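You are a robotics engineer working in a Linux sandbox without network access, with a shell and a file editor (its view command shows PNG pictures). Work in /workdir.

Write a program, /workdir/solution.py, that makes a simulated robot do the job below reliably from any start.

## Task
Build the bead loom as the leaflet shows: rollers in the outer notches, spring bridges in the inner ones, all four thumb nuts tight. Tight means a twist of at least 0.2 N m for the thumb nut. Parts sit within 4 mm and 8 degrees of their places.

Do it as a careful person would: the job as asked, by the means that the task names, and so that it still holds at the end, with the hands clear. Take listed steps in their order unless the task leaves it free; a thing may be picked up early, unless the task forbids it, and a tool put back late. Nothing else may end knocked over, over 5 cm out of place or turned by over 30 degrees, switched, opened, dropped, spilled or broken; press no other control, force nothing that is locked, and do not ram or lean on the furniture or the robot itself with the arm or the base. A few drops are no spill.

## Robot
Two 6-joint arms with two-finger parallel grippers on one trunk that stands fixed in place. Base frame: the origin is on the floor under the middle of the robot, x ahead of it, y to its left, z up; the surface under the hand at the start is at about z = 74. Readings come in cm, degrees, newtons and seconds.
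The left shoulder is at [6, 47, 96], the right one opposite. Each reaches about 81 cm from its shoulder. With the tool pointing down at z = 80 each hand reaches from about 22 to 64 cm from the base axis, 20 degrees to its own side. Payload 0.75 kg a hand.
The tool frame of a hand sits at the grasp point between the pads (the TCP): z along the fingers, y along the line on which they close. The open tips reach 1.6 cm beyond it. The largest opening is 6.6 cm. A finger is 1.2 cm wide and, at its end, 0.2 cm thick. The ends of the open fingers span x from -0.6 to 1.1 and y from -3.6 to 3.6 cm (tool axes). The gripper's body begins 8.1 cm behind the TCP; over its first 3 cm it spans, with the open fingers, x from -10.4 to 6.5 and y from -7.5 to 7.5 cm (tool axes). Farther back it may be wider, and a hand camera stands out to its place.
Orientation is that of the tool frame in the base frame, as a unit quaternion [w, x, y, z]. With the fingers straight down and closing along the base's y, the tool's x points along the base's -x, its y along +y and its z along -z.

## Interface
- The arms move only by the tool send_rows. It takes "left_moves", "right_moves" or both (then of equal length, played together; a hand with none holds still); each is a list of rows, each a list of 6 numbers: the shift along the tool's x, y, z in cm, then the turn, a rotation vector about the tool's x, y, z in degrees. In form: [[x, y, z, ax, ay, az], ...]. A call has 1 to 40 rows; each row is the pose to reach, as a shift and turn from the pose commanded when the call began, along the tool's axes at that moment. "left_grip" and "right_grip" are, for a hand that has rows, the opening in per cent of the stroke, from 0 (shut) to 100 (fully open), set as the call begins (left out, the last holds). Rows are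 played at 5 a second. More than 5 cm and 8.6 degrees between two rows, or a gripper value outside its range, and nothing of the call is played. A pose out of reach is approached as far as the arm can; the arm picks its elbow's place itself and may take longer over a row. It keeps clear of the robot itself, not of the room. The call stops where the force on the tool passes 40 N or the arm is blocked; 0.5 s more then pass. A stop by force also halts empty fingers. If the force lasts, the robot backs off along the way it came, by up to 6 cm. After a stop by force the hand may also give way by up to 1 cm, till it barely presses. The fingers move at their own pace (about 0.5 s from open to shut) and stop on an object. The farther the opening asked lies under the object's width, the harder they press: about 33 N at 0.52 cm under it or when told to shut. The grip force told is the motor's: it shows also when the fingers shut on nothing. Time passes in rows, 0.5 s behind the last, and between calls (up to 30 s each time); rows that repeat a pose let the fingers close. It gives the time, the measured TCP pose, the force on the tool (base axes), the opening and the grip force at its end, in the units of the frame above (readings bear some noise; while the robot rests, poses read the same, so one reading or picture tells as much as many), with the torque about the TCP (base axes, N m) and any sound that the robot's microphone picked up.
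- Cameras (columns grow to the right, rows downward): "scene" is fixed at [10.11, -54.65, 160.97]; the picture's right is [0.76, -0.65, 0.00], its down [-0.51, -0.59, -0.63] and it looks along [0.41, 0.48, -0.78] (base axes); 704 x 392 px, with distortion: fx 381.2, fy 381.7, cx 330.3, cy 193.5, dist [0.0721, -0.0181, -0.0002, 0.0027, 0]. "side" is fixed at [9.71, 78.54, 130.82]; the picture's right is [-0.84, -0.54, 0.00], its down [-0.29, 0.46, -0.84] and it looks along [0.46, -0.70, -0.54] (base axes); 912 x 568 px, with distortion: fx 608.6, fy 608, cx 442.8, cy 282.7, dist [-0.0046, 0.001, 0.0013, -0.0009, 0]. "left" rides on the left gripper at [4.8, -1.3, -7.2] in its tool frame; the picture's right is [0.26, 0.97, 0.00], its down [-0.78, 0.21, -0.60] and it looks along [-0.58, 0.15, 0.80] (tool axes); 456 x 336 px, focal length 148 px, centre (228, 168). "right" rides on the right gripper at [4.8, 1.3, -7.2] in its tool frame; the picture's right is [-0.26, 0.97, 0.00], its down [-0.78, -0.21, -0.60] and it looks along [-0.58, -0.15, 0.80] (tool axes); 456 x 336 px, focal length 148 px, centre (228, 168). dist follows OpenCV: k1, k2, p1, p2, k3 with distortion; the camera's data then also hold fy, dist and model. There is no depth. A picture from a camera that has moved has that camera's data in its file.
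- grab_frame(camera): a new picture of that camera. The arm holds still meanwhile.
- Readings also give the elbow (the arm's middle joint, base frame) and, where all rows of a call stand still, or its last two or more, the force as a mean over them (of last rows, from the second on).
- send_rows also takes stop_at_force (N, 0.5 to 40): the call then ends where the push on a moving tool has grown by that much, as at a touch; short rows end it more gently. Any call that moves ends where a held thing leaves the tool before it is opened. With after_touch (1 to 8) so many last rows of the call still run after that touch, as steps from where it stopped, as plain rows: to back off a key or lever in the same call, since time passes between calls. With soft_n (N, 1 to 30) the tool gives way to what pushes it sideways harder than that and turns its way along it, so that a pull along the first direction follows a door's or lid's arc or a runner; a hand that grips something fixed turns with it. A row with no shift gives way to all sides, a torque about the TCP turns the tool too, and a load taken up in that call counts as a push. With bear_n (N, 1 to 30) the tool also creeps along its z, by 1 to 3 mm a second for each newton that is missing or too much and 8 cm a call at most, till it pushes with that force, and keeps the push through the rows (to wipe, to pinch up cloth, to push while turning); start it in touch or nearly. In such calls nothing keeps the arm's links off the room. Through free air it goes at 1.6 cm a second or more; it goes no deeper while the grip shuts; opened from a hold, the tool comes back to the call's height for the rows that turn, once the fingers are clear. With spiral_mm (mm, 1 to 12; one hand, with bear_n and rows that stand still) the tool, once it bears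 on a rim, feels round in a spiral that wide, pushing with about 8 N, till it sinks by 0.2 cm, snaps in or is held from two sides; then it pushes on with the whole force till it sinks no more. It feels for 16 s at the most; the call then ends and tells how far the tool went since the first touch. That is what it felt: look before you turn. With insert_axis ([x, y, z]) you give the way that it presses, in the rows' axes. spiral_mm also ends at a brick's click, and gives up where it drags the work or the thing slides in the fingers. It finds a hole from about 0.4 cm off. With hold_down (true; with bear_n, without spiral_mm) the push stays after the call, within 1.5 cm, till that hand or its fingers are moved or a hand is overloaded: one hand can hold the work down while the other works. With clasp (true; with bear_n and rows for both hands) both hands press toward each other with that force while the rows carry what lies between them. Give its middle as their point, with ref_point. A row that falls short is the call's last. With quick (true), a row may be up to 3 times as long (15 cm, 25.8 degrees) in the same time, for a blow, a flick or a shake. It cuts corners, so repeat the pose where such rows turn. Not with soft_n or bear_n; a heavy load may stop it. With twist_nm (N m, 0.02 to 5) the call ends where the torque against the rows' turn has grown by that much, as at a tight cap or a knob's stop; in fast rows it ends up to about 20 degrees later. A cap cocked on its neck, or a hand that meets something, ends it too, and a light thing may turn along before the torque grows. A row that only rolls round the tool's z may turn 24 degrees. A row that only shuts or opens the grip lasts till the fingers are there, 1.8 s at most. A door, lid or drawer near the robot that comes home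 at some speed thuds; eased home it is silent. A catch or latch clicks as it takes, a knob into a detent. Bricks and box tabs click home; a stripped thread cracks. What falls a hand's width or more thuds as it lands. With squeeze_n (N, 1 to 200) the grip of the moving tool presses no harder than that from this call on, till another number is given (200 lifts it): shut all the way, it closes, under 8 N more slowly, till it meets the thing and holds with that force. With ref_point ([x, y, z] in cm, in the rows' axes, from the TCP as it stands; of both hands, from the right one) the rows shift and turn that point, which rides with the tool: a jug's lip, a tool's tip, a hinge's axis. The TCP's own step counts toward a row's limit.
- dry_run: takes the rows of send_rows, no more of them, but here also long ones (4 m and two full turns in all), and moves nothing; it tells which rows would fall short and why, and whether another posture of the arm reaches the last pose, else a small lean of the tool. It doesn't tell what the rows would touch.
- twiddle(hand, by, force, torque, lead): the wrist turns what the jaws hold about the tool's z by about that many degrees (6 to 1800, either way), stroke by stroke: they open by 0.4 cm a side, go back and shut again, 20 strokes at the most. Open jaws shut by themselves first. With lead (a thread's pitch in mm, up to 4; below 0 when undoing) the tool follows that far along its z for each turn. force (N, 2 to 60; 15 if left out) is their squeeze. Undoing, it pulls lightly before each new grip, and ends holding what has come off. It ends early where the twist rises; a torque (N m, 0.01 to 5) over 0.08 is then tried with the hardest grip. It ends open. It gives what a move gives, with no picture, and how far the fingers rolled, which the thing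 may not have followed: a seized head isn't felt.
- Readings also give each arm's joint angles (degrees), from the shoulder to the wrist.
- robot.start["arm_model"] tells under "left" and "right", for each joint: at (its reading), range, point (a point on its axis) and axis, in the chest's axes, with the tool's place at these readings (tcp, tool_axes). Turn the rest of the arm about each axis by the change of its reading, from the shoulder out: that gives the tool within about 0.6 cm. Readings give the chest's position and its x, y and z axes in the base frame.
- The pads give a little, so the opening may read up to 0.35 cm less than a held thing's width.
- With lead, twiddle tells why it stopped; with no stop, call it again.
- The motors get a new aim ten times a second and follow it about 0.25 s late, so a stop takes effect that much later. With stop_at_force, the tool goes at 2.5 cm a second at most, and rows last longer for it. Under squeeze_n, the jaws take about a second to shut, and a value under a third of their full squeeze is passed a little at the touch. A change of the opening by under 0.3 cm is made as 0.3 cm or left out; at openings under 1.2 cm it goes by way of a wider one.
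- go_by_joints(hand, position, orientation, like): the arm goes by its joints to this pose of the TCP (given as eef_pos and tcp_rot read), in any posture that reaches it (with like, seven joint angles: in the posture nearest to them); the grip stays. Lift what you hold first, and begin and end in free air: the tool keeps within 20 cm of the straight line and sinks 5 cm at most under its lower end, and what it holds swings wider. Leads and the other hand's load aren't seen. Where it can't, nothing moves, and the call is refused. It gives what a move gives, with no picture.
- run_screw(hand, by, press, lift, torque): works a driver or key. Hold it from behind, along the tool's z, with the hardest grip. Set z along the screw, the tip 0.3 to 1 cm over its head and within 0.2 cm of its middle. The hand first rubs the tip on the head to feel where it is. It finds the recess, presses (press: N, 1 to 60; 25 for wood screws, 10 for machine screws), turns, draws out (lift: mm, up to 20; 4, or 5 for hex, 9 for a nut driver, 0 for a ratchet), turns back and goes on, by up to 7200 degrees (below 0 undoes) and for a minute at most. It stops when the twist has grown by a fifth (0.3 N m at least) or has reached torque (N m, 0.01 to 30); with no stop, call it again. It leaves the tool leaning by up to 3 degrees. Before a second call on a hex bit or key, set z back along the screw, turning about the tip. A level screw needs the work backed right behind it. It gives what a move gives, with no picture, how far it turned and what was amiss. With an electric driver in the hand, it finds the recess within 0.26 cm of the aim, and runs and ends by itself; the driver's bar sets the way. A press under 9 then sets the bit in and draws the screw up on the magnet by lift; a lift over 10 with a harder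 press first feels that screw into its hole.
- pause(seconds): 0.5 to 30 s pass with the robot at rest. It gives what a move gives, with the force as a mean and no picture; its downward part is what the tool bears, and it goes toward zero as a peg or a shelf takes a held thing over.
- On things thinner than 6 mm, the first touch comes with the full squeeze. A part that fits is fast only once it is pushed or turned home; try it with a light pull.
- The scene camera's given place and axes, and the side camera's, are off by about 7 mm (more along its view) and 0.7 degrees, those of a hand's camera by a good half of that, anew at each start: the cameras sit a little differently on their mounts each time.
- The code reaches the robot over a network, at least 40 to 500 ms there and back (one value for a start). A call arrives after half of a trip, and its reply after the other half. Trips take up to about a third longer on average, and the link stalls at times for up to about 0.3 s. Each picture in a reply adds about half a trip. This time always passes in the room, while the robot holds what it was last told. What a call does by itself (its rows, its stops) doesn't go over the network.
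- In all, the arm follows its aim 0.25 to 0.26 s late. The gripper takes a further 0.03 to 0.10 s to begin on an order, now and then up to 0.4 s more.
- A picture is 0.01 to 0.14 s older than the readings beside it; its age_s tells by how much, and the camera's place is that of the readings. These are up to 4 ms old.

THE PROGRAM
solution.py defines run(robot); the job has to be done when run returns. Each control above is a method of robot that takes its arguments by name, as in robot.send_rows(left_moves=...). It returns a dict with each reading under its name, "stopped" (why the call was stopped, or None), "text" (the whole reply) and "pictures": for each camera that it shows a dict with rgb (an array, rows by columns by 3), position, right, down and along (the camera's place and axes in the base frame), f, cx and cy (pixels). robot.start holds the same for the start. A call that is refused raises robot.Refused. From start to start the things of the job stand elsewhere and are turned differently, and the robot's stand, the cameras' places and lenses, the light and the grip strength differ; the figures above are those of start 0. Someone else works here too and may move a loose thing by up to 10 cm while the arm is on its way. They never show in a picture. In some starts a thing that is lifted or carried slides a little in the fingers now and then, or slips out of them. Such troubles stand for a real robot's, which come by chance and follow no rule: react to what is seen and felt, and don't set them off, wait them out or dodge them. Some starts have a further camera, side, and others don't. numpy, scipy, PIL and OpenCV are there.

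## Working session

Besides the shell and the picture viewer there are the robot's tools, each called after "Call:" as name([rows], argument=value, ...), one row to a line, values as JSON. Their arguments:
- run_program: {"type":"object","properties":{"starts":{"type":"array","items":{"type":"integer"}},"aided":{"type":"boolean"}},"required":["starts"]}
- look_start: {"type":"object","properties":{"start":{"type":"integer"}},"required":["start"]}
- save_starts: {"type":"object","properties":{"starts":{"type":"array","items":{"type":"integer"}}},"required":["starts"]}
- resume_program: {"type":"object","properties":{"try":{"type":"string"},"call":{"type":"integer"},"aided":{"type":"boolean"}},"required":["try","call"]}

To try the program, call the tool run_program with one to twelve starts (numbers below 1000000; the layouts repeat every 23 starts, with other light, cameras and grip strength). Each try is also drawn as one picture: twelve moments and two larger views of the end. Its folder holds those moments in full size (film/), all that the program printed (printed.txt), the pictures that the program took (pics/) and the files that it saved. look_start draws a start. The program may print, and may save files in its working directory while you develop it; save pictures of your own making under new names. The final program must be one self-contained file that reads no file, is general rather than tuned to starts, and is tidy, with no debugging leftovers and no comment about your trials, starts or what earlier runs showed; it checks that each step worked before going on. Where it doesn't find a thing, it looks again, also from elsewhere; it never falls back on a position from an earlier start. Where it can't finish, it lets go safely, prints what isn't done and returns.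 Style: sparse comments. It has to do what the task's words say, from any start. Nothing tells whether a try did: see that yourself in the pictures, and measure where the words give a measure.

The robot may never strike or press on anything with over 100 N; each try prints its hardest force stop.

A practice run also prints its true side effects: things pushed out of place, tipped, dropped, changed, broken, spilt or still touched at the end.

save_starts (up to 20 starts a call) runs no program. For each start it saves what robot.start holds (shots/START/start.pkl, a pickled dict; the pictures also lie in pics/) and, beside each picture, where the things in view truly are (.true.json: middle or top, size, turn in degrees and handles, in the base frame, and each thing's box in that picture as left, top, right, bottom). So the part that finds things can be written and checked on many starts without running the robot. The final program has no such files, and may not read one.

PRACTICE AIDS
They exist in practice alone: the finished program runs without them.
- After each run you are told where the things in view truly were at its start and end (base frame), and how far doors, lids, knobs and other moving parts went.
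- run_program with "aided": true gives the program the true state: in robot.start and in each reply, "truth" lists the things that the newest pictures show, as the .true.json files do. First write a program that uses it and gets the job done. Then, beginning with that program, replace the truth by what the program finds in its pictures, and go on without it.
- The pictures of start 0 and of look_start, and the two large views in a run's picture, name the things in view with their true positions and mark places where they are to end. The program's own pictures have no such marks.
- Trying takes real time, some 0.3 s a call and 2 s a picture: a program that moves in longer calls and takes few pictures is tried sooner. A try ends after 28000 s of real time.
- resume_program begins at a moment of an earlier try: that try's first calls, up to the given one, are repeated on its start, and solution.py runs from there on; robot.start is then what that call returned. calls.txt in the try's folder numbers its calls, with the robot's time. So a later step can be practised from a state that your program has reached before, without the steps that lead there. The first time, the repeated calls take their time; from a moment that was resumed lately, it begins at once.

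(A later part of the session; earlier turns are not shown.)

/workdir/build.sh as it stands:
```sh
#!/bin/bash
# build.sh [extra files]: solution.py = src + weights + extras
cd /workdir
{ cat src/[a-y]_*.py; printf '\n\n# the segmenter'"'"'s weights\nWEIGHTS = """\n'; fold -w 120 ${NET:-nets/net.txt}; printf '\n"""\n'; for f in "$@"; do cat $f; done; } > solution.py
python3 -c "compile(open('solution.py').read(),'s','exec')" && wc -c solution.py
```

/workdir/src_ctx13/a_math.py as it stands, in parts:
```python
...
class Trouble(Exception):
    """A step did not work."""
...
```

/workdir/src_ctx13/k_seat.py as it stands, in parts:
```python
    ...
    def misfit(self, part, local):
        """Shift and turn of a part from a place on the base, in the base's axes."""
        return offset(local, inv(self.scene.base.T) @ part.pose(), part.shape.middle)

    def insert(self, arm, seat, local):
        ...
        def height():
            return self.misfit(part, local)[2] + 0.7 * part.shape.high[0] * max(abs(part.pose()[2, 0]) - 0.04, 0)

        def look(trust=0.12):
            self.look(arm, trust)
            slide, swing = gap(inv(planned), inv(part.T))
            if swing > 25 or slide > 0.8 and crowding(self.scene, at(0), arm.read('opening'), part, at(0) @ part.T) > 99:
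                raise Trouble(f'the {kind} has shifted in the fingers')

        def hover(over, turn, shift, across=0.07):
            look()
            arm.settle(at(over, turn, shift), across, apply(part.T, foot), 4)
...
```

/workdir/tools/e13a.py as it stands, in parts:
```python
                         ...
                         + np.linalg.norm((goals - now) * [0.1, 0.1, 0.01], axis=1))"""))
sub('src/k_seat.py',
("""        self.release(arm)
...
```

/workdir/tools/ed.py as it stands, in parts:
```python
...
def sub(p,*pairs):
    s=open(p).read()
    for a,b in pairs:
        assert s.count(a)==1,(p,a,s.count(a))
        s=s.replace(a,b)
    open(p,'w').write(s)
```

```bash
cd /workdir && cat src/h_motion.py src/i_job.py
```

```text
# ---------------------------------------------------------------- moving the arms

class Arm(Chain):
    """Moves the tool to true poses, leading each joint's command through its friction."""

    FRICTION = np.array([0.14, 0.76, 0.3, 0.1, 0.1, 0.1])

    def __init__(self, link, name):
        super().__init__(link.state, name)
        self.link, self.fix = link, np.zeros(6)
        self.held = self.grasp = self.origin = None
        self.lose_track()

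    def read(self, what):
        return self.link.state[f'{self.name}_{what}']

    def reading(self):
        return reading_of(self.link.state, self.name)

    def tool(self):
        T = self.true(self.reading())
        return screw(T, self.fix, T[:3, 3])

    def wanted(self, T):
        return self.aim(screw(T, -self.fix, T[:3, 3]))

    def home(self):
        return pose([32, 40 * self.side, 98], downward(0))

    def within_reach(self, T):
        toward = unit((self.shoulder - T[:3, 3]) * [1, 1, 0])
        for _ in range(80):
            q = self.joints(self.wanted(T))
            if q[4] > self.LIMITS[1, 4] + 4:
                T = screw(T, np.r_[0 * Z, np.cross(Z, toward)], apply(T, TIP))
            elif q[2] < self.LIMITS[0, 2] - 4:
                T = shifted(T, 0.25 * toward)
            else:
                break
        return T

    def error(self, T, point=TIP):
        return apply(self.tool(), point) - apply(T, point)

    def settle(self, T, across, point=TIP, tries=3, upward=0.25):
        """Goes to a pose, and again till this point of the tool is that near its place."""
        for _ in range(tries):
            self.go(T, pace=1.0, hold=0)
            error = self.error(T, point)
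            if np.hypot(*error[:2]) < across and abs(error[2]) < upward:
                break

    def ease(self):
        """Takes the lead out of the command, so that the joints don't creep on."""
        self.lead = np.zeros(6)
        self.link.play({self: [self.reading()] * 2}, hold=0, free=False)

    def rise(self, height, pace=1.5, **options):
        self.go(self.within_reach(shifted(self.tool(), height * Z)), pace=pace, hold=0, **options)

    def grip(self, opening):
        self.stay(1, **self.jaws(opening))

    def loosen(self, play):
        """Opens a grasp; in a cheek's notches only a little, lest the fingers' backs hold it."""
        self.grip(self.read('opening') + (0.45 if self.grasp.width == TOOTH else play))

    def jaws(self, opening):
        return {} if opening is None else {self.name + '_grip': float(np.clip(100 * opening / OPEN, 0, 100))}

    def stay(self, rows, **options):
        reply = self.link.call('send_rows', **{self.name + '_moves': [[0.0] * 6] * rows}, **options)
        if reply['stopped'] or 'bear_n' in options:
            self.lose_track()
        return reply

    def twist(self):
        """The torque against a clockwise roll."""
        return -self.reading()[:3, 2] @ self.read('wrist_torque')

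    def roll(self, by, step, sink=0.0, hold=0, **options):
        """Turns the tool about its own axis in rows of this many degrees, sinking along it."""
        n = int(abs(by) / step) + 1
        rows = [[0, 0, float(sink * t), 0, 0, float(by * t)] for t in np.minimum(np.arange(1, n + hold + 1) / n, 1)]
        reply = self.link.call('send_rows', **{self.name + '_moves': rows}, **options)
        self.command = self.joints(self.forward(self.command) @ pose(sink * Z, rot(Z * by)))
        if reply['stopped']:
            self.lose_track()
        return reply

    def line(self, A, B, pace):
        """Poses from A to B, easing in and out, with the wrist rolling the way that it can."""
        first, last = self.joints(A)[5], self.joints(B)[5]
        span = max(np.linalg.norm(B[:3, 3] - A[:3, 3]) / pace, angle(A[:3, 2], B[:3, 2]) / 6, abs(last - first) / 6)
        n = int(span + 1) + 2 * (span > 2)
        speed = np.minimum(np.minimum(np.arange(n), np.arange(n)[::-1]) + 1, 3)
        poses = [A]
        for t in np.cumsum(speed) / speed.sum():
            T = (1 - t) * A + t * B
            T = pose(T[:3, 3], frame(poses[-1][:3, 1], T[:3, 2]))
            roll = (1 - t) * first + t * last - self.joints(T)[5]
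            poses.append(T @ pose(R=rot(Z * roll)))
        return poses[1:]

    def go(self, *targets, pace=3.5, grip=None, **options):
        """Goes through these true poses in straight lines."""
        path = [self.reading()]
        for T in targets:
            path += self.line(path[-1], self.wanted(T), pace)
        self.link.play({self: path}, **self.jaws(grip), **options)

    def commands(self, path):
        """The joint commands that take the arm along these readings."""
        q, out = self.joints(np.array(path)), [self.command]
        for before, want in zip(q, q[1:]):
            self.lead = np.clip(self.lead + (want - before) * self.FRICTION / 0.1, -self.FRICTION, self.FRICTION)
            step = want + self.lead + self.sag - out[-1]
            shift, turn = gap(self.forward(out[-1]), self.forward(out[-1] + step))
            n = int(max(shift / 4.6, turn / 8.0)) + 1
            out += list(out[-1] + np.outer(np.arange(1, n + 1) / n, step))
        return out

    def arrive(self, origin, command, free):
        """Learns from where the arm has come to rest how its joints stick and, in free air, how they sag."""
        now, before = self.joints(self.reading()), self.joints(origin)
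        rest, way = command - self.sag - now, now - before
        moved = (np.abs(self.lead) == self.FRICTION) & ((np.abs(way) > 1) | (way * np.sign(self.lead) > 0.12))
        self.command, self.lead = command, np.where(moved, self.lead, np.clip(rest, -self.FRICTION, self.FRICTION))
        if free:
            gain = 1.0 if self.lost or np.abs(way).max() > 12 else 0.45
            sag = self.sag + gain * (rest - self.lead)
            self.sag, self.lost = np.clip(sag, -3, 3), False
            self.command = command + self.sag - sag

    def lags(self, command, slack):
        shift, turn = gap(self.forward(command - self.sag - self.lead), self.reading())
        return max(shift, turn / 2.5) > slack

    def lose_track(self):
        """After a call in which the robot chose the command itself."""
        self.command, self.lead, self.sag, self.lost = self.joints(self.reading()), np.zeros(6), np.zeros(6), True


class Link:
    """The robot, with its latest readings."""

    def __init__(self, robot):
        self.robot, self.state = robot, dict(robot.start)

    def call(self, control, **arguments):
        try:
            reply = getattr(self.robot, control)(**arguments)
        except self.robot.Refused as refusal:
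            raise Trouble(f'the robot refused a call: {refusal}') from refusal
        self.state.update(reply)
        return reply

    def play(self, paths, hold=1, free=True, **options):
        """Takes each arm along its path of readings; free says that the tools end touching nothing."""
        courses = {arm: arm.commands(path) for arm, path in paths.items()}
        length = max(map(len, courses.values())) + hold
        for i in range(0, length - 1, 40):
            for arm, course in courses.items():
                origin, *poses = map(arm.forward, (course + course[-1:] * length)[:length][i:i + 41])
                steps = [inv(origin) @ T for T in poses]
                options[arm.name + '_moves'] = [np.r_[T[:3, 3], rotvec(T)].tolist() for T in steps]
            reply = self.call('send_rows', **options)
            slack = 1.3 if 'out of reach' in reply['text'] else 3.0 if free else np.inf
            if reply['stopped'] or any(arm.lags(course[:i + 41][-1], slack) for arm, course in courses.items()):
                for arm in paths:
                    arm.lose_track()
                if 'stop_at_force' in options:
                    return
                raise Trouble('the hand did not get there: ' + (reply['stopped'] or 'it fell short'))
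        for arm, path in paths.items():
            arm.arrive(path[0], courses[arm][-1], free)


# ---------------------------------------------------------------- looking, reaching, taking

# x, y (on the arm's own side), z, heading (outward) and forward tilt of the views that survey the table
SURVEY = [(30, 40, 97, 0, 0), (34, 24, 92, 65, 0), (33, 50, 92, 70, 0), (46, 42, 93, 75, 0), (53, 42, 94, 0, 20),
          (44, 36, 92, -10, 8), (50, 28, 93, -90, 0), (44, 15, 92, -90, 10), (36, 8, 92, -25, 10), (33, 20, 90, -10, 0)]
SAFE = TABLE + STUD_TOP + 1.8


class Worker:
    """The two arms with what they know of the table."""

    def __init__(self, robot):
        self.link, self.segment = Link(robot), Segmenter(WEIGHTS)
        self.arms = [Arm(self.link, name) for name in ('left', 'right')]
        self.scene, self.failures, self.random = None, [], np.random.default_rng(0)

    def other(self, arm):
        return self.arms[arm is self.arms[0]]

    def nearest_arm(self, point):
        return min(self.arms, key=lambda a: a.stretch(point))

    def picture(self, arm):
        picture = self.link.call('grab_frame', camera=arm.name)['pictures'][arm.name]
        if arm.mount is None:
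            arm.mount = given_mount(picture, arm.reading())
        return View(picture, arm, arm.reading(), arm.read('opening'), self.segment(picture['rgb']))

    def viewpoint(self, arm, x, y, z, yaw, lean):
        """A survey pose; while parts are missing, each time a somewhat different one."""
        T = pose([x, arm.side * y, z + 3 * bool(self.scene and y < 30)], downward(arm.side * yaw) @ rot(Y * -lean))
        for _ in range(20 if self.scene and any(map(self.scene.lacks, COUNTS)) else 0):
            other = screw(T, self.random.uniform(-1, 1, 6) * [5, 6, 1.5, 6, 6, 30], T[:3, 3])
            if arm.strain(other) < 12 and self.scene.room(apply(other, hand_points(OPEN)[0])).min() > 6:
                return other
        return T

    def survey(self):
        views = self.scene.views if self.scene else []
        views.clear()
        for arm in self.arms:
            self.park(arm)
        for arm in self.arms:
            own, arm.fix = [], np.zeros(6)
            for row in SURVEY:
                arm.go(self.viewpoint(arm, *row), grip=OPEN)
                own.append(self.picture(arm))
            arm.go(arm.home())
            if not self.scene:
                arm.mount = find_mount(own, arm.mount)
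            views += own
        self.scene = Scene(views, self.scene)

    def look(self, arm, trust=0.12, need_base=True):
        if arm.held:
            self.check_grip(arm)
        view = self.picture(arm)
        if arm.held:
            refit_held(arm.held, view, trust)
        if self.scene.update(view):
            arm.fix = offset(arm.true(view.reading), view.tool)
        elif need_base:
            raise Trouble('the base is not where it was')
        return view

    def check_grip(self, arm):
        if arm.read('opening') < 0.35:
            part, arm.held = arm.held, None
            self.scene.parts.remove(part)
            raise Trouble(f'the {part.kind} has slipped out')

    def move(self, arm, *targets, **options):
        try:
            arm.go(*targets, **options)
        finally:
            if arm.held:
                self.check_grip(arm)

    def travel(self, arm, T, grip=None):
        """Takes the hand to a pose: straight where the way is clear, else over the top of everything."""
        P, need = hand_points(max(grip or 0, arm.read('opening')))
        if arm.held:
            P = np.vstack([P, apply(arm.held.T, arm.held.shape.edges[::4, :3])])
            need = np.r_[need, np.full(len(P) - len(need), 0.3)]
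        A = arm.tool()

        def raised(B):
            return arm.within_reach(shifted(B, Z * max(SAFE - apply(B, P)[:, 2].min(), 0)))

        def spare(stops):
            poses = [B for a, b in zip(stops, stops[1:]) for B in arm.line(a, b, 2)]
            return (self.scene.room(np.vstack([apply(B, P) for B in poses])).reshape(len(poses), -1) - need).min()

        if spare([A, T]) > (0.6 if gap(A, T)[0] < 8 else 4):
            stops = [T]
        else:
            stops = [raised(A), raised(T)]
            back = raised(pose(0.5 * (A + T)[:3, 3] * [0, 1, 1] + [38, 0, 2], downward(-20 * arm.side)))
            if spare(stops) < min(0, spare([stops[0], back, stops[1]]) - 1):
                stops.insert(1, back)
            stops.append(T)
        stops = [b for a, b in zip([A] + stops, stops) if b is stops[-1] or max(gap(a, b)) > 0.3]
        if grip is not None and len(stops) > 1:
            self.move(arm, stops.pop(0), hold=0)
        if gap(A, T)[0] > 12:
            arm.fix = np.zeros(6)
        self.move(arm, *stops, grip=grip, pace=2.5 if arm.held else 3.5)

    def park(self, arm):
        if not self.scene:
            arm.go(arm.home(), grip=OPEN)
        elif gap(arm.tool(), arm.home())[0] > 3:
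            self.travel(arm, arm.home(), None if arm.held else OPEN)

    def overlook(self, arm, T, roll):
        """Looks at the place of a grasp from just over it, with the wrist rolled this far towards its middle."""
        P, need = hand_points(OPEN)
        T = T @ pose(R=rot(Z * np.copysign(roll, -arm.joints(T)[5])))
        spot = arm.within_reach(shifted(T, 3 * Z - 4 * T[:3, 2]))
        while (self.scene.room(apply(spot, P)) - need).min() < 0.6 and spot[2, 3] < SAFE + 4:
            spot = arm.within_reach(shifted(spot, Z))
        self.travel(arm, spot, OPEN)
        return self.look(arm)

    def check_present(self, part):
        if part not in self.scene.parts:
            raise Trouble(f'the {part.kind} is no longer where it was')

    def inspect(self, arm, part, T):
        views = [self.overlook(arm, T, roll) for roll in (70, 0)]
        self.check_present(part)
        self.scene.parts.remove(part)
        for _ in range(3):
            before = part.centre()
            body, (_, fill, edges) = self.scene.locate(part.kind, before, views, part.T)
            part.T = (body or part).T
            if np.linalg.norm(part.centre() - before) < 0.5:
                break
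        if not borne_out(fill - 0.2, edges):
            raise Trouble(f'the {part.kind} does not look as it should')
        self.scene.parts.append(part)

    def descend(self, arm, T, opening, height):
        """Lowers the open fingers to a grasp from this high over it."""
        self.travel(arm, arm.within_reach(shifted(T, (height + 1) * Z)), opening)
        arm.settle(shifted(T, height * Z), 0.15)
        self.move(arm, T, pace=0.8)
        if abs(arm.error(T)[2]) > 0.12 or np.linalg.norm(arm.error(T)) > 0.22:
            self.move(arm, T, free=abs(arm.error(T)[2]) < 0.3)
        if arm.error(T)[2] > 0.5:
            raise Trouble('the fingers do not get down')

    def close_on(self, arm, part, g):
        for again in (True, False):
            missed = inv(part.pose() @ g.T) @ arm.tool()
            arm.grip(0)
            if -0.45 < arm.read('opening') - g.width < 0.18:
                break
            wide = arm.read('opening') > g.width
            arm.grip(g.opening)
            if not (wide and again):
                raise Trouble(f'the fingers did not close on the {part.kind}')
            arm.rise(0.25)
        part.T = inv(shifted(g.hold, g.hold[:3, :3] @ (missed[:3, 3] * [1, 0, 1])))
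        part.on, arm.held, arm.grasp = arm, part, g

    def take(self, arm, part, g):
        if gap(arm.tool(), part.T @ g.T)[1] > 30:
            self.overlook(arm, part.T @ g.T, 0)
        if g.width == TOOTH:
            self.travel(arm, arm.within_reach(shifted(part.T @ g.T, 2.5 * Z)), g.opening)
            self.look(arm)
        self.check_present(part)
        T = part.T @ g.T
        self.failures.append(T)
        arm.origin = part.T
        self.descend(arm, T, g.opening, min(part.centre()[2] + part.shape.middle[2] - apply(T, TIP)[2] + 0.7, 3))
        rails = self.scene.astride(part)
        if g.width == TOOTH:
            # The fingertips are drawn to the bottom of the notches.
            self.move(arm, shifted(T, -0.45 * part.T[:3, 2] - 0.25 * Z), pace=0.2, grip=TOOTH + 0.3, free=False)
            part.T = shifted(part.T, -0.3 * part.T[:3, 2])
        self.close_on(arm, part, g)
        if rails and self.comes_along(arm, rails):
            self.move(arm, T, pace=0.3, free=False)
            self.release(arm)
            raise Trouble(f'the {part.kind} is jammed between the rails')
        arm.rise(3)
        self.check_grip(arm)
        self.failures.pop()

    def comes_along(self, arm, body):
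        """Lifts the hand a little, and tells whether this body stays put in the hand's picture."""
        before = self.picture(arm)
        arm.rise(1.2, pace=0.4, free=False)
        after = self.picture(arm)
        P = apply(body.T, grid(np.arange(-3, 3, 0.1), np.arange(-3.5, 3.5, 0.1), [0.3])[:, :, 0])
        u, w = before.project(P)[0], after.project(P)[0]
        free = before.clear * after.clear * (1 - cv2.dilate(after.mask(arm.held), np.ones((7, 7))))
        weight, was = sample(free, u) * sample(free, w), sample(before.rgb, u)
        along, stayed = ((weight * ((sample(after.rgb, v) - was) ** 2).sum(2)).sum() for v in (u, w))
        return along < stayed

    def prise(self, arm, nut, rails):
        """Rolls a jammed nut towards its edge, with one finger on its rim and the other behind the end of a rail."""
        ways, x = [], apply(inv(rails.T), nut.centre())[0]
        for side, flip in itertools.product(SIGNS, SIGNS):
            way = rails.T[:3, :3] @ [np.copysign(2, -x) - x, 1.3 * side, 0]
            end, span = np.r_[nut.centre()[:2], rails.T[2, 3]] + way, np.linalg.norm(way) + 1.25
            poses = [pose(end + back * unit(way) + up * Z, rot(bank * np.cross(Z, unit(way))) @ frame(flip * way, -Z))
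                     @ pose(-TIP - flip * (span / 2 + back) * Y)
                     for bank, back, up in [(7, 0.6, 0.1)] + [(bank, 0, -0.5) for bank in (9, 13, 17, 20)]]
            ways.append((arm.strain(poses[0]) + crowding(self.scene, poses[0], span + 1.2, nut, nut.T), span, poses))
        cost, span, poses = min(ways, key=lambda w: w[0])
        self.failures.clear()
        if cost < np.inf:
            self.descend(arm, poses[0], span + 1.2, 2.5)
            arm.grip(span - 0.9)
            for T in poses[1:]:
                if arm.read('opening') > span - 0.6:
                    arm.go(T, pace=0.4, free=False)
            arm.grip(span + 0.6)
            arm.rise(4)

    def shove(self, arm, part):
        """Pushes a part to where it is easier to take, and tells whether it did."""
        _, able, opening, poses, T = best_shove(self.scene, [arm], part)
        if able:
            self.failures.clear()
            self.descend(arm, poses[0], opening, 2.5)
            self.move(arm, *poses[1:], pace=0.3, free=False)
            self.move(arm, poses[-3], hold=0)
            part.T = self.scene.resting(part.kind, T[:3, :3], apply(T, part.shape.middle))
            arm.rise(5)
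        return bool(able)

    def release(self, arm, play=0.8):
        part, arm.held = arm.held, None
        part.T, part.on = part.pose(), None
        arm.loosen(play)
        return part

    def set_down(self, arm, T):
        part = arm.held
        self.travel(arm, arm.within_reach(shifted(T @ inv(part.T), 2.5 * Z)))
        self.look(arm, 0.06, need_base=False)
        A = T @ inv(part.T)
        self.move(arm, shifted(A, 0.5 * Z), pace=1)
        self.move(arm, shifted(A, -0.2 * Z), pace=0.3, free=False, stop_at_force=22)
        self.release(arm, 1.0)
        part.T = self.scene.resting(part.kind, T[:3, :3], part.centre())
        arm.rise(4)

    def hand_over(self, giver, place):
        part, taker, g = giver.held, self.other(giver), place.grasp
        self.park(taker)
        self.travel(giver, place.T @ inv(part.T))
        self.move(giver, place.T @ inv(part.T))
        seen = Body(part.kind, part.pose())
        self.travel(taker, seen.T @ g.T @ pose(-12 * Z), OPEN)
        for back, spread, reaches in ((6, 0.8, [16, 12, 9, 6, 4, 3, 2]), (3.5, 0.3, [7, 5, 3, 2])):
            self.move(taker, seen.T @ g.T @ pose(-back * Z), pace=1.5)
            view = self.picture(taker)
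            view.tool = taker.tool()
            adjust([view], [seen], {seen: (seen.T, [spread] * 3 + [4 * spread] * 3, np.eye(3))}, reaches, play=0)
            found, length = view.support(seen, [])
            if found < 0.3 * length:
                raise Trouble(f'the other hand does not see the {part.kind}')
        self.move(taker, seen.T @ g.T, pace=0.8, grip=g.opening + 0.6)
        taker.settle(seen.T @ g.T, 0.2, tries=2)
        self.check_grip(giver)
        self.close_on(taker, seen, g)
        part.on, part.T, taker.held, giver.held = taker, seen.T, part, None
        taker.origin = giver.origin
        giver.loosen(1.4)
        giver.go(giver.tool() @ pose(-7 * Z), pace=1.2)
        self.park(giver)
        self.look(taker, 0)
```

```bash
cd /workdir && cat src/c_arm.py; cat exp/dev.py; grep -n "NUT\|misfit" runs/043_start226/dev.txt | tail -60
```

```text
# ---------------------------------------------------------------- arm geometry

TIP = np.array([0.34, 0.0, 1.6])
OPEN = 6.6


def finger(opening, side, lengths):
    """Corners of one finger's cross-sections at these distances from its end."""
    return np.array([[x, side * (opening / 2 + y), TIP[2] - s] for s in lengths
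                     for x, y in ((-0.146 - 0.353 * s, 0.096 * s), (0.828 + 0.204 * s, 0.096 * s),
                                  (0.828 + 0.204 * s, 0.16 + 0.42 * s), (-0.146 - 0.353 * s, 0.16 + 0.42 * s))])


class Chain:
    """An arm's kinematics, and the slack between the pose that it reads and its true one."""

    FLANGE = np.column_stack([-Z, Y, X])
    LIMITS = np.array([[-100, -100, 20, -100, 12, -168], [170, -8.5, 150, 100, 118, 168]])
    # joint offsets, sag of three joints, shoulder place, tool shift and lean
    SLACK = np.array([1.5, 1.5, 2.0, 3.5, 3.5, 3.5, 0.4, 0.4, 0.6, 0.3, 0.3, 0.5, 0.08, 0.08, 0.15, 0.2, 0.2])

    def __init__(self, start, name):
        model = start['arm_model'][name]
        P = np.array(model['point'])
        self.name, self.side = name, 1 if name == 'left' else -1
        self.shoulder = P[1] + start['chest position']
        self.links = [np.linalg.norm(v) for v in (P[3] - P[1], P[5] - P[3], model['tcp'] - P[5])]
        self.slack = np.zeros(len(self.SLACK))
        self.mount = None

    def joints(self, T):
        """The six joint angles for a pose, or for each of an array of poses."""
        a, b, c = self.links
        w = T[..., :3, 3] - c * T[..., :3, 2] - self.shoulder
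        d = np.linalg.norm(w, axis=-1, keepdims=True)
        waist = np.arctan2(w[..., 1:2], w[..., :1])
        lift = -np.arcsin(w[..., 2:] / d) - np.arccos(np.clip((d * d + a * a - b * b) / (2 * d * a), -1, 1))
        elbow = np.arccos(np.clip((d * d - a * a - b * b) / (2 * a * b), -1, 1))
        fore = np.cos(lift + elbow) * (np.cos(waist) * X + np.sin(waist) * Y) - np.sin(lift + elbow) * Z
        across = np.cos(waist) * Y - np.sin(waist) * X
        W = np.stack([fore, across, np.cross(fore, across)], -2) @ T[..., :3, :3] @ self.FLANGE.T
        wrist = [np.arctan2(W[..., 1, :1], -W[..., 2, :1]), np.arccos(np.clip(W[..., 0, :1], -1, 1)),
                 np.arctan2(W[..., 0, 1:2], W[..., 0, 2:])]
        return np.degrees(np.concatenate([waist, lift, elbow] + wrist, -1))

    def forward(self, q):
        upper = rot(Z * q[0]) @ rot(Y * q[1])
        fore = upper @ rot(Y * q[2])
        hand = fore @ rot(X * q[3]) @ rot(Y * q[4]) @ rot(X * q[5])
        return pose(self.shoulder + np.array([upper[:, 0], fore[:, 0], hand[:, 0]]).T @ self.links, hand @ self.FLANGE)

    def stretch(self, P):
        """How far the wrist is from the shoulder when the tool points down at these points."""
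        return np.linalg.norm(P + self.links[2] * Z - self.shoulder, axis=-1)

    def strain(self, T):
        """The cost of a true pose near the arm's limits; inf beyond them."""
        q = self.joints(T) - self.slack[:6]
        spare = np.minimum(q - self.LIMITS[0], self.LIMITS[1] - q)
        cost = np.interp(spare, [0, 3, 15], [20, 6, 0]).sum(-1) + 0.03 * (np.abs(q[..., 3]) + np.abs(q[..., 5]))
        return np.where(spare.min(-1) < 0, np.inf, cost)

    def true(self, reading, slack=None):
        s = self.slack if slack is None else slack
        q = self.joints(reading)
        upper, fore, hand = np.cos(np.radians([q[1], q[1] + q[2], q[1] + q[2] + q[4]]))
        q = q + s[:6] + [0, s[6] * 2 * (upper + fore - 1.6), s[7] * 3 * (fore - 0.9), 0, s[8] * hand, 0]
        return shifted(self.forward(q), s[9:12]) @ pose(s[12:15], rot([s[15], s[16], 0]))

    def aim(self, T):
        """The reading at which the tool truly is at T."""
        A = T
        for _ in range(3):
            B = self.true(A)
            A = pose(A[:3, 3] + T[:3, 3] - B[:3, 3], T[:3, :3] @ B[:3, :3].T @ A[:3, :3])
        return A


# ======== development logging
import pickle, sys, time, traceback
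np.set_printoptions(precision=2,suppress=True,linewidth=250)
LOG=[];DEV={'n':0,'truth':[],'tr':[],'tw':[]};OUT=open('dev.txt','w')
NAMES={'loom base':'base','loom cheek':'cheek','warp roller':'roller','spring bridge':'bridge','clamp bar':'bar','thumb nut':'nut'}
CAP=4000
class Cap(Exception): pass
def say(*a): print('[%d %.0fs]'%(DEV['n'],DEV['job'].link.state['clock']),*a,file=OUT,flush=True)
def snap(job,view):
    if job.scene is None: return None
    return [(b.kind,b.pose(view).copy(),'held' if isinstance(b.on,Chain) else 'seat' if b.on else '') for b in job.scene.bodies()]
def true_seat(job,part):
    T=DEV['truth'];b=[t for t in T if t['name']=='loom base'];c=[t for t in T if NAMES.get(t['name'])==part.kind]
    if not b or not c: return None
    B=pose([*b[0]['centre'][:2],TABLE],rot(Z*b[0]['yaw']));B=B@pose(R=rot(Z*(180*(B[:3,0]@job.scene.base.T[:3,0]<0))));want=apply(inv(job.scene.base.T),part.centre())
    t=min(c,key=lambda t:np.linalg.norm(apply(inv(B),t['centre'])-want));return apply(inv(B),t['centre'])-want,(t['yaw']-b[0]['yaw']+45)%90-45,t['tilt']
def _wrap(cls,name):
    def deco(f):
        old=getattr(cls,name);setattr(cls,name,lambda s,*a,**k:f(old,s,*a,**k))
    return deco
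@_wrap(Link,'call')
def _(old,s,control,**k):
    if s.state['clock']>CAP: raise Cap
    r=old(s,control,**k);DEV['n']+=1;DEV['last']=r
    if control=='grab_frame': DEV['truth']=r.get('truth') or []
    extra=' / '.join(l for l in r['text'].split('\n') if 'reach' in l or not l.startswith(('left','right','chest','clock')))
    if control!='grab_frame' and (r['stopped'] or control!='send_rows' or extra and not(extra.startswith('stops so') and '/' not in extra)): say('  >',control,{a:b for a,b in k.items() if 'moves' not in a and 'axis' not in a},'|',extra)
    return r
@_wrap(Worker,'__init__')
def _(old,s,robot): DEV['job']=s;old(s,robot)
@_wrap(Worker,'picture')
def _(old,s,arm):
    v=old(s,arm);r=DEV['last'];p=dict(r['pictures'][arm.name]);data=cv2.imencode('.png',p['rgb'])[1].tobytes();fn='pics%d.bin'%(len(LOG)//110)
    with open(fn,'ab') as f: p['rgb']=(fn,f.tell(),len(data));f.write(data)
    v.entry=dict(n=DEV['n'],cam=arm.name,pic=p,truth=pickle.dumps(r.get('truth')),state={k:x for k,x in s.link.state.items() if k not in('pictures','truth','text')});LOG.append(v.entry);return v
def keep(job,v): v.entry.update(tool=v.tool.copy(),mount=v.arm.mount,slack=v.arm.slack.copy(),bodies=snap(job,v))
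@_wrap(Worker,'survey')
def _(old,s,*a):
    old(s,*a)
    for v in s.scene.views:
        if 'tool' not in v.entry: keep(s,v);v.entry['survey']=1
    say('survey',len(s.scene.parts),'base',s.base_state(),'stretch %.1f'%s.base_stretch(s.base_state()),'front',s.scene.front,[t['centre'][:2]+[t['yaw']] for t in DEV['truth'] if 'base' in t['name']],*[a.slack[:6].round(1) for a in s.arms])
@_wrap(Worker,'look')
def _(old,s,arm,*a,**k):
    v=old(s,arm,*a,**k);keep(s,v);DEV['view']=v;return v
@_wrap(Scene,'update')
def _(old,s,v):
    T=s.base.T;ok=old(s,v);f,l=v.support(s.base,s.bodies())
    if not ok or gap(T,s.base.T)[0]>.5 or f<.5*l-10: say('   base',ok,np.round(gap(T,s.base.T),2),'support',round(f),round(l))
    if not ok: keep(DEV['job'],v)
    return ok
@_wrap(Worker,'inspect')
def _(old,s,arm,part,*a):
    T=part.T;DEV.pop('view',0)
    try: return old(s,arm,part,*a)
    finally:
        if 'view' in DEV: keep(s,DEV['view']);say('inspect',part.kind,part.centre(),'up',part.T[2,:3],'moved',np.round(gap(T,part.T),2),'fix',arm.fix)
_refit=refit_held
def refit_held(part,view,trust):
    T=part.T;_refit(part,view,trust);f=view.support(part,[]);a,b=view.fill(part,[])
    if part.T is not T or f[0]<.5*f[1]: say('  held',offset(T,part.T,part.shape.middle),'support',np.round(f,0),'fill %.2f'%(a/(b+1e-6)),'open',view.opening)
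@_wrap(Worker,'take')
def _(old,s,arm,part,g):
    say('take',arm.name,part.kind,'tilt %.0f'%tilt(part.T@g.T),'cost',g.cost,'w',g.width,'q',arm.joints(part.T@g.T).round());old(s,arm,part,g)
@_wrap(Worker,'set_down')
def _(old,s,arm,T): say('set_down',T[:3,3],T[2,:3],'tilt %.0f'%tilt(T@inv(arm.held.T)));old(s,arm,T)
@_wrap(Job,'misfit')
def _(old,s,part,local):
    e=old(s,part,local);arm=part.on
    if isinstance(arm,Chain) and DEV.get('mf')!=DEV['n']: DEV['mf']=DEV['n'];say('    misfit',e,'F',arm.read('wrist_force'))
    return e
@_wrap(Job,'check_seat')
def _(old,s,seat,v,*a):
    part=seat.part;t=true_seat(s,part);old(s,seat,v,*a)
    if a and part in s.scene.parts: say('ADOPTED',seat.kind,seat.T[:2,3],t)
    if not a and (len(v)==2 or not seat.part): say('SEATED' if seat.part else 'UNSEATED',seat.kind,seat.T[:2,3],'truth',t)
@_wrap(Job,'seen_pose')
def _(old,s,part,views):
    T,sh=old(s,part,views);o=offset(part.T,T,part.shape.middle)
    if len(views)==2 or .05<sh<.5 or o[2]>.25 and sh>.1: say('   seen',part.kind,o,'%.2f'%sh,np.round(views[0].support(part,s.scene.bodies())) if views else '')
    return T,sh
@_wrap(Job,'free_hands')
def _(old,s):
    e=sys.exc_info()[1]
    if e: say('TROUBLE',e if isinstance(e,Trouble) else traceback.format_exc());DEV['tr'].append(str(e)[:40])
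    old(s)
@_wrap(Arm,'arrive')
def _(old,s,origin,command,free):
    old(s,origin,command,free);d,a=gap(s.forward(command),s.reading())
    if d>2.5 or a>5 and free: say('   LAG',s.name,round(d,1),round(a,1),'cmd',command.round(),'now',s.joints(s.reading()).round(),'sag',s.sag.round(1))
@_wrap(Arm,'twist')
def _(old,s): t=old(s);DEV['tw'].append(round(float(t),2));return t
@_wrap(Job,'tighten')
def _(old,s,seat):
    DEV['tw']=[];b=s.base_state()
    try: old(s,seat)
    finally: say('NUT',seat.T[:2,3],seat.tight,DEV['tw'],'base moved',s.base_state()-b,'truth',true_seat(s,seat.part))
@_wrap(Worker,'hand_over')
def _(old,s,arm,place):
    o=s.other(arm);say('HANDOVER',place.T[:3,3],'q',arm.joints(place.T@inv(arm.held.T)).round(),o.joints(place.T@place.grasp.T).round(),'gap %.1f'%hand_gap(inv(arm.held.T),arm.grasp.opening,place.grasp.T,place.grasp.opening));old(s,arm,place)
@_wrap(Worker,'close_on')
def _(old,s,arm,part,g):
    try: old(s,arm,part,g)
    finally:
        if abs(arm.read('opening')-g.width+.1)>.12: say('  closed at',arm.read('opening'),'for',g.width)
@_wrap(Worker,'shove')
def _(old,s,arm,part):
    def mv(a,*t,**k): Worker.move(s,a,*t,**k);say('    push err',a.error(t[-1]),'F',a.read('wrist_force'))
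    T=part.T;s.move=mv
    try: r=old(s,arm,part)
    finally: del s.move
    say('SHOVE',r,part.kind,offset(T,part.T,part.shape.middle));return r
@_wrap(Link,'play')
def _(old,s,paths,*a,**k):
    o=[x.read('opening') for x in paths]
    try: old(s,paths,*a,**k)
    finally:
        if len(paths)>1: say('DRAG',[len(p) for p in paths.values()],o,[(x.read('opening'),x.read('wrist_force'),round(float(tilt(x.tool())))) for x in paths])
CHECK={}
def checkpoint(J):
    S=J.scene;B=S.bodies()
    CHECK[DEV['n']]=dict(bodies=[(b.kind,b.T,b.on is S.base) for b in B],seats=[(B.index(s.part) if s.part in B else None,s.tight) for s in J.seats],front=S.front,corner=S.corner,leaflet=S.leaflet.T,
        field=zlib.compress(np.clip(S.field*4,-120,120).round().astype(np.int8).tobytes()),shape=S.field.shape,arms=[{k:getattr(a,k) for k in('slack','mount','sag','fix','command','lead','lost')} for a in J.arms])
    CHECK[DEV['n']]=pickle.dumps((CHECK[DEV['n']],{k:v for k,v in J.link.state.items() if k in('arm_model','chest position')}));say('checkpoint')
for _n in('fit_part','tighten','move_base'):
    if hasattr(Job,_n):
        @_wrap(Job,_n)
        def _(old,s,*a):
            if not any(x.held for x in s.arms): checkpoint(s)
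            return old(s,*a)
def restore(J):
    c,_=pickle.loads(base64.b85decode(RESUME[1]));DEV['n']=RESUME[0];S=J.scene=Scene.__new__(Scene);B=[Body(k,T) for k,T,_ in c['bodies']];S.base,S.mats,S.parts,S.views=B[0],B[1:3],B[3:],[]
    for b,(_,_,on) in zip(B,c['bodies']): b.on=S.base if on else None
    for s,(i,t) in zip(J.seats,c['seats']): s.part,s.tight=i and B[i],t
    S.leaflet=Body('leaflet',c['leaflet']);S.front,S.corner,S.field=c['front'],c['corner'],np.frombuffer(zlib.decompress(c['field']),np.int8).reshape(c['shape'])/4
    for a,d in zip(J.arms,c['arms']): vars(a).update(d)
@_wrap(Job,'__init__')
def _(old,s,robot):
    if 'RESUME' in globals():
        for k,v in pickle.loads(base64.b85decode(RESUME[1]))[1].items(): robot.start.setdefault(k,v)
    old(s,robot)
    if 'RESUME' in globals():
        restore(s);s.review=lambda:vars(s).pop('review')
_run=run
def run(robot):
    try: _run(robot)
    except Cap: print('CAP')
    except Exception: traceback.print_exc(file=OUT);print(traceback.format_exc()[-300:])
127:[420 775s]     misfit [-0.05 -0.03  0.39  0.04  0.12  3.48] F [-2.8, 2.7, -0.5]
128:[421 775s]     misfit [-0.05 -0.04  0.4   0.13  0.08  3.47] F [-2.8, 2.7, -0.5]
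129:[426 782s]     misfit [ 0.01  0.12  0.27 -0.07 -0.19  2.98] F [-0.5, 1.8, 1.8]
130:[427 784s]     misfit [-0.06  0.03  0.    0.    0.06  0.07] F [-1.8, 3.0, 5.7]
131:[428 784s]     misfit [-0.05  0.01  0.02  0.13  0.08  0.01] F [-1.8, 3.0, 5.7]
138:[449 820s]     misfit [-0.25  0.2   4.17 -0.59  0.1  -0.2 ] F [-1.1, -1.8, 0.7]
139:[456 829s]     misfit [-0.11  0.08  1.87  0.2   0.28 -0.22] F [-1.9, -1.3, 1.0]
140:[458 832s]     misfit [-0.04  0.07  1.08  0.18  0.23 -5.97] F [-0.8, -0.9, 1.2]
141:[460 835s]     misfit [-0.11  0.01  0.5   0.08  0.27  2.72] F [-2.8, -3.5, 6.7]
142:[461 837s]     misfit [ 0.03  0.01  0.07 -0.19  0.05  2.98] F [1.2, 0.6, 11.5]
143:[462 838s]     misfit [ 0.04 -0.03  0.06 -0.35  0.01  0.38] F [-0.3, 0.8, 11.4]
145:[463 838s]     misfit [ 0.02 -0.02 -0.04 -0.96 -0.21 -0.02] F [-0.3, 0.8, 11.4]
152:[483 872s]     misfit [-0.22 -0.03  4.19 -0.31  0.24 -1.05] F [-1.1, 0.9, 1.9]
153:[490 881s]     misfit [ 0.08  0.06  1.9   0.13  0.06 -0.27] F [0.1, 0.0, 1.6]
154:[492 885s]     misfit [ 0.12  0.08  1.06  0.28 -0.36  5.99] F [-1.3, 1.7, 1.1]
155:[494 888s]     misfit [ 0.13  0.1   0.43  0.16 -0.19 -3.4 ] F [-2.7, 4.0, 6.7]
156:[495 890s]     misfit [ 0.09  0.04  0.    0.16 -0.19 -3.39] F [-1.7, 1.7, 6.0]
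157:[496 892s]     misfit [ 0.01 -0.03 -0.   -0.21  0.21 -0.55] F [-1.7, 2.7, 11.2]
158:[497 892s]     misfit [ 0.01 -0.03  0.04 -0.45 -0.01 -0.54] F [-1.7, 2.7, 11.2]
165:[516 918s]     misfit [-0.04 -0.07  3.87  0.43  0.57  0.03] F [5.1, -4.7, -1.7]
166:[520 924s]     misfit [ 0.06 -0.02  2.19 -0.21  0.06  0.09] F [0.4, -0.2, 0.5]
167:[521 926s]     misfit [ 0.03  0.06  1.75 -0.13 -0.02  0.1 ] F [-0.9, -0.3, 1.3]
168:[523 929s]     misfit [ 0.12  0.03  1.2   0.2  -0.45  5.94] F [-1.2, 0.5, 0.4]
169:[525 932s]     misfit [ 0.05 -0.    0.32 -0.18  0.14 -2.87] F [0.4, -0.4, 1.0]
170:[526 934s]     misfit [-0.02 -0.01  0.05 -0.22  0.05 -0.03] F [-3.9, 2.7, 4.0]
171:[527 934s]     misfit [-0.    0.03  0.08 -0.33  0.12  0.04] F [-3.9, 2.7, 4.0]
181:[589 1054s]     misfit [ 0.28  0.21  2.64  0.08 -0.06  0.77] F [-3.3, 2.9, -0.3]
182:[596 1062s]     misfit [-0.03 -0.03  1.18 -0.04  0.04  0.04] F [0.7, -1.5, 1.8]
183:[597 1064s]     misfit [-0.08 -0.1   0.87 -0.15  0.08  0.05] F [-0.3, 0.4, 1.4]
184:[598 1066s]     misfit [-0.08 -0.14  0.73 -0.26  0.13 -0.05] F [1.9, -0.1, 1.9]
185:[599 1066s]     misfit [-0.07 -0.09  0.73 -0.26  0.03 -0.12] F [1.9, -0.1, 1.9]
192:[622 1104s]     misfit [ 0.06 -0.05  3.14 -0.46  0.51  0.57] F [0.5, -0.7, 1.5]
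193:[627 1111s]     misfit [-0.01 -0.02  1.   -0.27  0.26 -0.03] F [-0.6, 1.4, 4.0]
194:[628 1113s]     misfit [ 0.01 -0.    0.47 -0.02  0.24 -0.08] F [0.2, -1.4, 2.5]
195:[629 1113s]     misfit [-0.04 -0.06  0.43 -0.24  0.25 -0.15] F [0.2, -1.4, 2.5]
203:[653 1157s]     misfit [-0.35 -0.32  3.18  3.56  8.31  0.02] F [-4.5, -5.4, -0.6]
204:[657 1163s]     misfit [-0.02 -0.    1.19 -0.28 -0.34  0.12] F [-1.1, 0.2, 5.7]
205:[658 1165s]     misfit [-0.02 -0.01  1.17 -0.12 -0.13  0.13] F [-5.3, -8.8, 9.7]
207:[660 1170s]     misfit [-0.05  0.01  0.61 -0.29 -0.57 -0.16] F [-1.0, -0.8, 2.8]
208:[661 1172s]     misfit [-0.04  0.    0.59  0.18  0.03 -0.1 ] F [-4.7, -8.7, 9.7]
209:[662 1172s]     misfit [-0.04  0.02  0.59  0.1  -0.02 -0.12] F [-4.7, -8.7, 9.7]
216:[682 1205s]     misfit [ 0.11  0.15  2.69 -0.24  0.32  0.62] F [1.9, 2.2, 0.7]
217:[689 1214s]     misfit [ 0.13 -0.04  1.47 -0.18 -0.21 -0.18] F [-2.0, -1.6, 7.7]
218:[690 1216s]     misfit [ 0.36 -0.2   1.34 -0.6  -0.63 -0.17] F [-0.5, 0.6, 8.1]
221:[692 1233s]     misfit [-0.17  0.11  1.1   4.36 18.43 -0.89] F [-6.3, -7.5, 11.8]
226:[699 1244s]     misfit [ 0.4   0.17  1.37 -0.2  -0.3  -0.12] F [-2.6, -1.3, 4.2]
227:[700 1246s]     misfit [ 0.49  0.04  1.36 -0.34 -0.71 -0.23] F [-2.3, -2.3, 8.6]
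229:[702 1260s]     misfit [ 1.36  0.    0.47 -0.86 -1.68  0.68] F [1.7, 1.1, 0.8]
230:[703 1263s]     misfit [ 0.88  0.36  0.58 -0.37 -0.79  0.44] F [5.9, 9.4, -2.1]
231:[704 1263s]     misfit [ 1.3   0.05  0.55 -0.25 -0.69  1.45] F [5.9, 9.4, -2.1]
235:[742 1312s] NUT [-10.   -4.8] False [] base moved [-0.07 -0.08 -0.04] truth (array([ 7.41,  1.51, -5.6 ]), 7.0, 180)
247:[844 1530s]     misfit [-0.01  0.19  2.78  0.36 -0.04 -0.18] F [1.7, 1.8, -0.4]
248:[851 1539s]     misfit [-0.05 -0.04  0.94  0.03  0.15 -0.02] F [0.6, 0.9, 2.9]
249:[852 1541s]     misfit [-0.05  0.01  0.35  0.01  0.18 -0.09] F [0.4, 0.0, 1.3]
250:[853 1543s]     misfit [-0.07 -0.03  0.22  0.01  0.18 -0.19] F [-1.6, -1.8, 10.2]
251:[854 1543s]     misfit [-0.06  0.04  0.26 -0.04  0.13 -0.14] F [-1.6, -1.8, 10.2]
257:[953 1707s] NUT [-10.   -4.8] True [0.03, 0.05, 0.02, 0.03, 0.06, -0.01, 0.02, 0.14, 0.28, 0.34, 0.4] base moved [-0.19 -0.01 -0.36] truth (array([0.06, 0.05, 0.03]), 5.0, 180)
261:[1086 1928s] NUT [-10.    4.8] True [0.05, 0.02, 0.03, 0.1, 0.07, 0.07, 0.2, 0.22, 0.22, 0.12, 0.12, 0.09, 0.17, 0.25, 0.32, 0.32, 0.28, 0.24, 0.18, 0.18, 0.18, 0.31, 0.27, 0.24, 0.2, 0.18, 0.12, 0.11, 0.16, 0.27, 0.32, 0.31, 0.31, 0.24, 0.2, 0.23, 0.35, 0.31, 0.26, 0.21, 0.2, 0.16, 0.09, 0.04, 0.16, 0.21, 0.29, 0.36, 0.31, 0.31, 0.2] base moved [-0.38 -0.61 -0.17] truth (array([ 0.06, -9.55,  0.03]), 5.0, 180)
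265:[1171 2076s] NUT [10.  -4.8] True [0.02, 0.04, 0.03, 0.08, 0.05, 0.05, 0.09, 0.19, 0.27, 0.3, 0.4] base moved [-0.16  0.64  1.48] truth (array([-0.02,  0.07,  0.03]), -24.0, 0)
270:[1259 2231s] NUT [10.   4.8] True [0.02, 0.08, 0.03, 0.07, 0.09, 0.05, 0.31, 0.24, 0.2, 0.16, 0.09, 0.07, 0.05, 0.12, 0.22, 0.27, 0.36, 0.31, 0.25, 0.21, 0.13] base moved [ 0.25  2.11 -4.01] truth (array([0.01, 0.09, 0.03]), -44.0, 0)
```

```bash
cd /workdir && cat > tools/t_lat.py <<'E'
import glob,re,sys
import numpy as np
for f in sorted(sum([glob.glob('../runs/%s_*/dev.txt'%r) for r in sys.argv[1:]],[])):
    kind=None
    for l in open(f):
        m=re.search(r'\] take \w+ (\w+)',l)
        if m: kind=m[1];first=True
        m=re.search(r'misfit \[(.*?)\]',l)
        if m and kind in('cheek','bar','nut'):
            e=np.array(m[1].split(),float)
            if not first and np.hypot(*e[:2])>.5: print(f.split('/')[2],kind,l.strip()[:90])
            first=False
E
cd tools && python3 t_lat.py 036 043 035 034; cat ed.py
```

```text
035_start158 bar [511 932s]     misfit [-0.48 -0.44  0.24 -0.73  0.94 -0.17] F [-12.5, 13.5, 26.5]
035_start160 cheek [250 457s]     misfit [-0.57  0.15  7.15  0.93  0.67  0.23] F [0.1, 1.3, 11.7]
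043_start209 cheek [224 421s]     misfit [ 0.57  0.04  0.54  0.37 -0.76 -0.15] F [1.5, -2.3, 2.7]
043_start209 cheek [225 423s]     misfit [ 0.56  0.05  0.2   0.47 -0.7  -0.21] F [1.0, -3.0, 2.5]
043_start209 nut [834 1479s]     misfit [ 0.77  0.86  0.75 -1.79  6.85  0.42] F [-1.4, 1.2, 2.7]
043_start209 nut [835 1482s]     misfit [ 0.45  0.41  0.89  0.87 -0.72 -0.05] F [9.0, -7.5, 0.7]
043_start209 nut [836 1482s]     misfit [ 0.63  0.65  0.85  0.61 -0.83 -0.59] F [9.0, -7.5, 0.7]
043_start211 bar [533 928s]     misfit [-0.45  0.22  0.03 -0.44  0.74  0.53] F [-12.5, 15.7, 24.1]
043_start226 nut [702 1260s]     misfit [ 1.36  0.    0.47 -0.86 -1.68  0.68] F [1.7, 1.1, 0.8]
043_start226 nut [703 1263s]     misfit [ 0.88  0.36  0.58 -0.37 -0.79  0.44] F [5.9, 9.4, -2.1]
043_start226 nut [704 1263s]     misfit [ 1.3   0.05  0.55 -0.25 -0.69  1.45] F [5.9, 9.4, -2.1]
import os
os.chdir('/workdir')
def sub(p,*pairs):
    s=open(p).read()
    for a,b in pairs:
        assert s.count(a)==1,(p,a,s.count(a))
        s=s.replace(a,b)
    open(p,'w').write(s)
```

```bash
cd /workdir && cat > tools/p1.py <<'E'
from ed import *
sub('src/k_seat.py',("""                raise Trouble(f'the {kind} has shifted in the fingers')
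""","""                raise Trouble(f'the {kind} has shifted in the fingers')
            if sy and height() < hurdles[0][0] and np.hypot(*self.misfit(part, local)[:2]) > 0.75:
                raise Trouble(f'the {kind} has missed the stud')
"""))
E
cd tools && python3 p1.py && cd .. && ./build.sh exp/dev.py
```

```text
310861 solution.py
```

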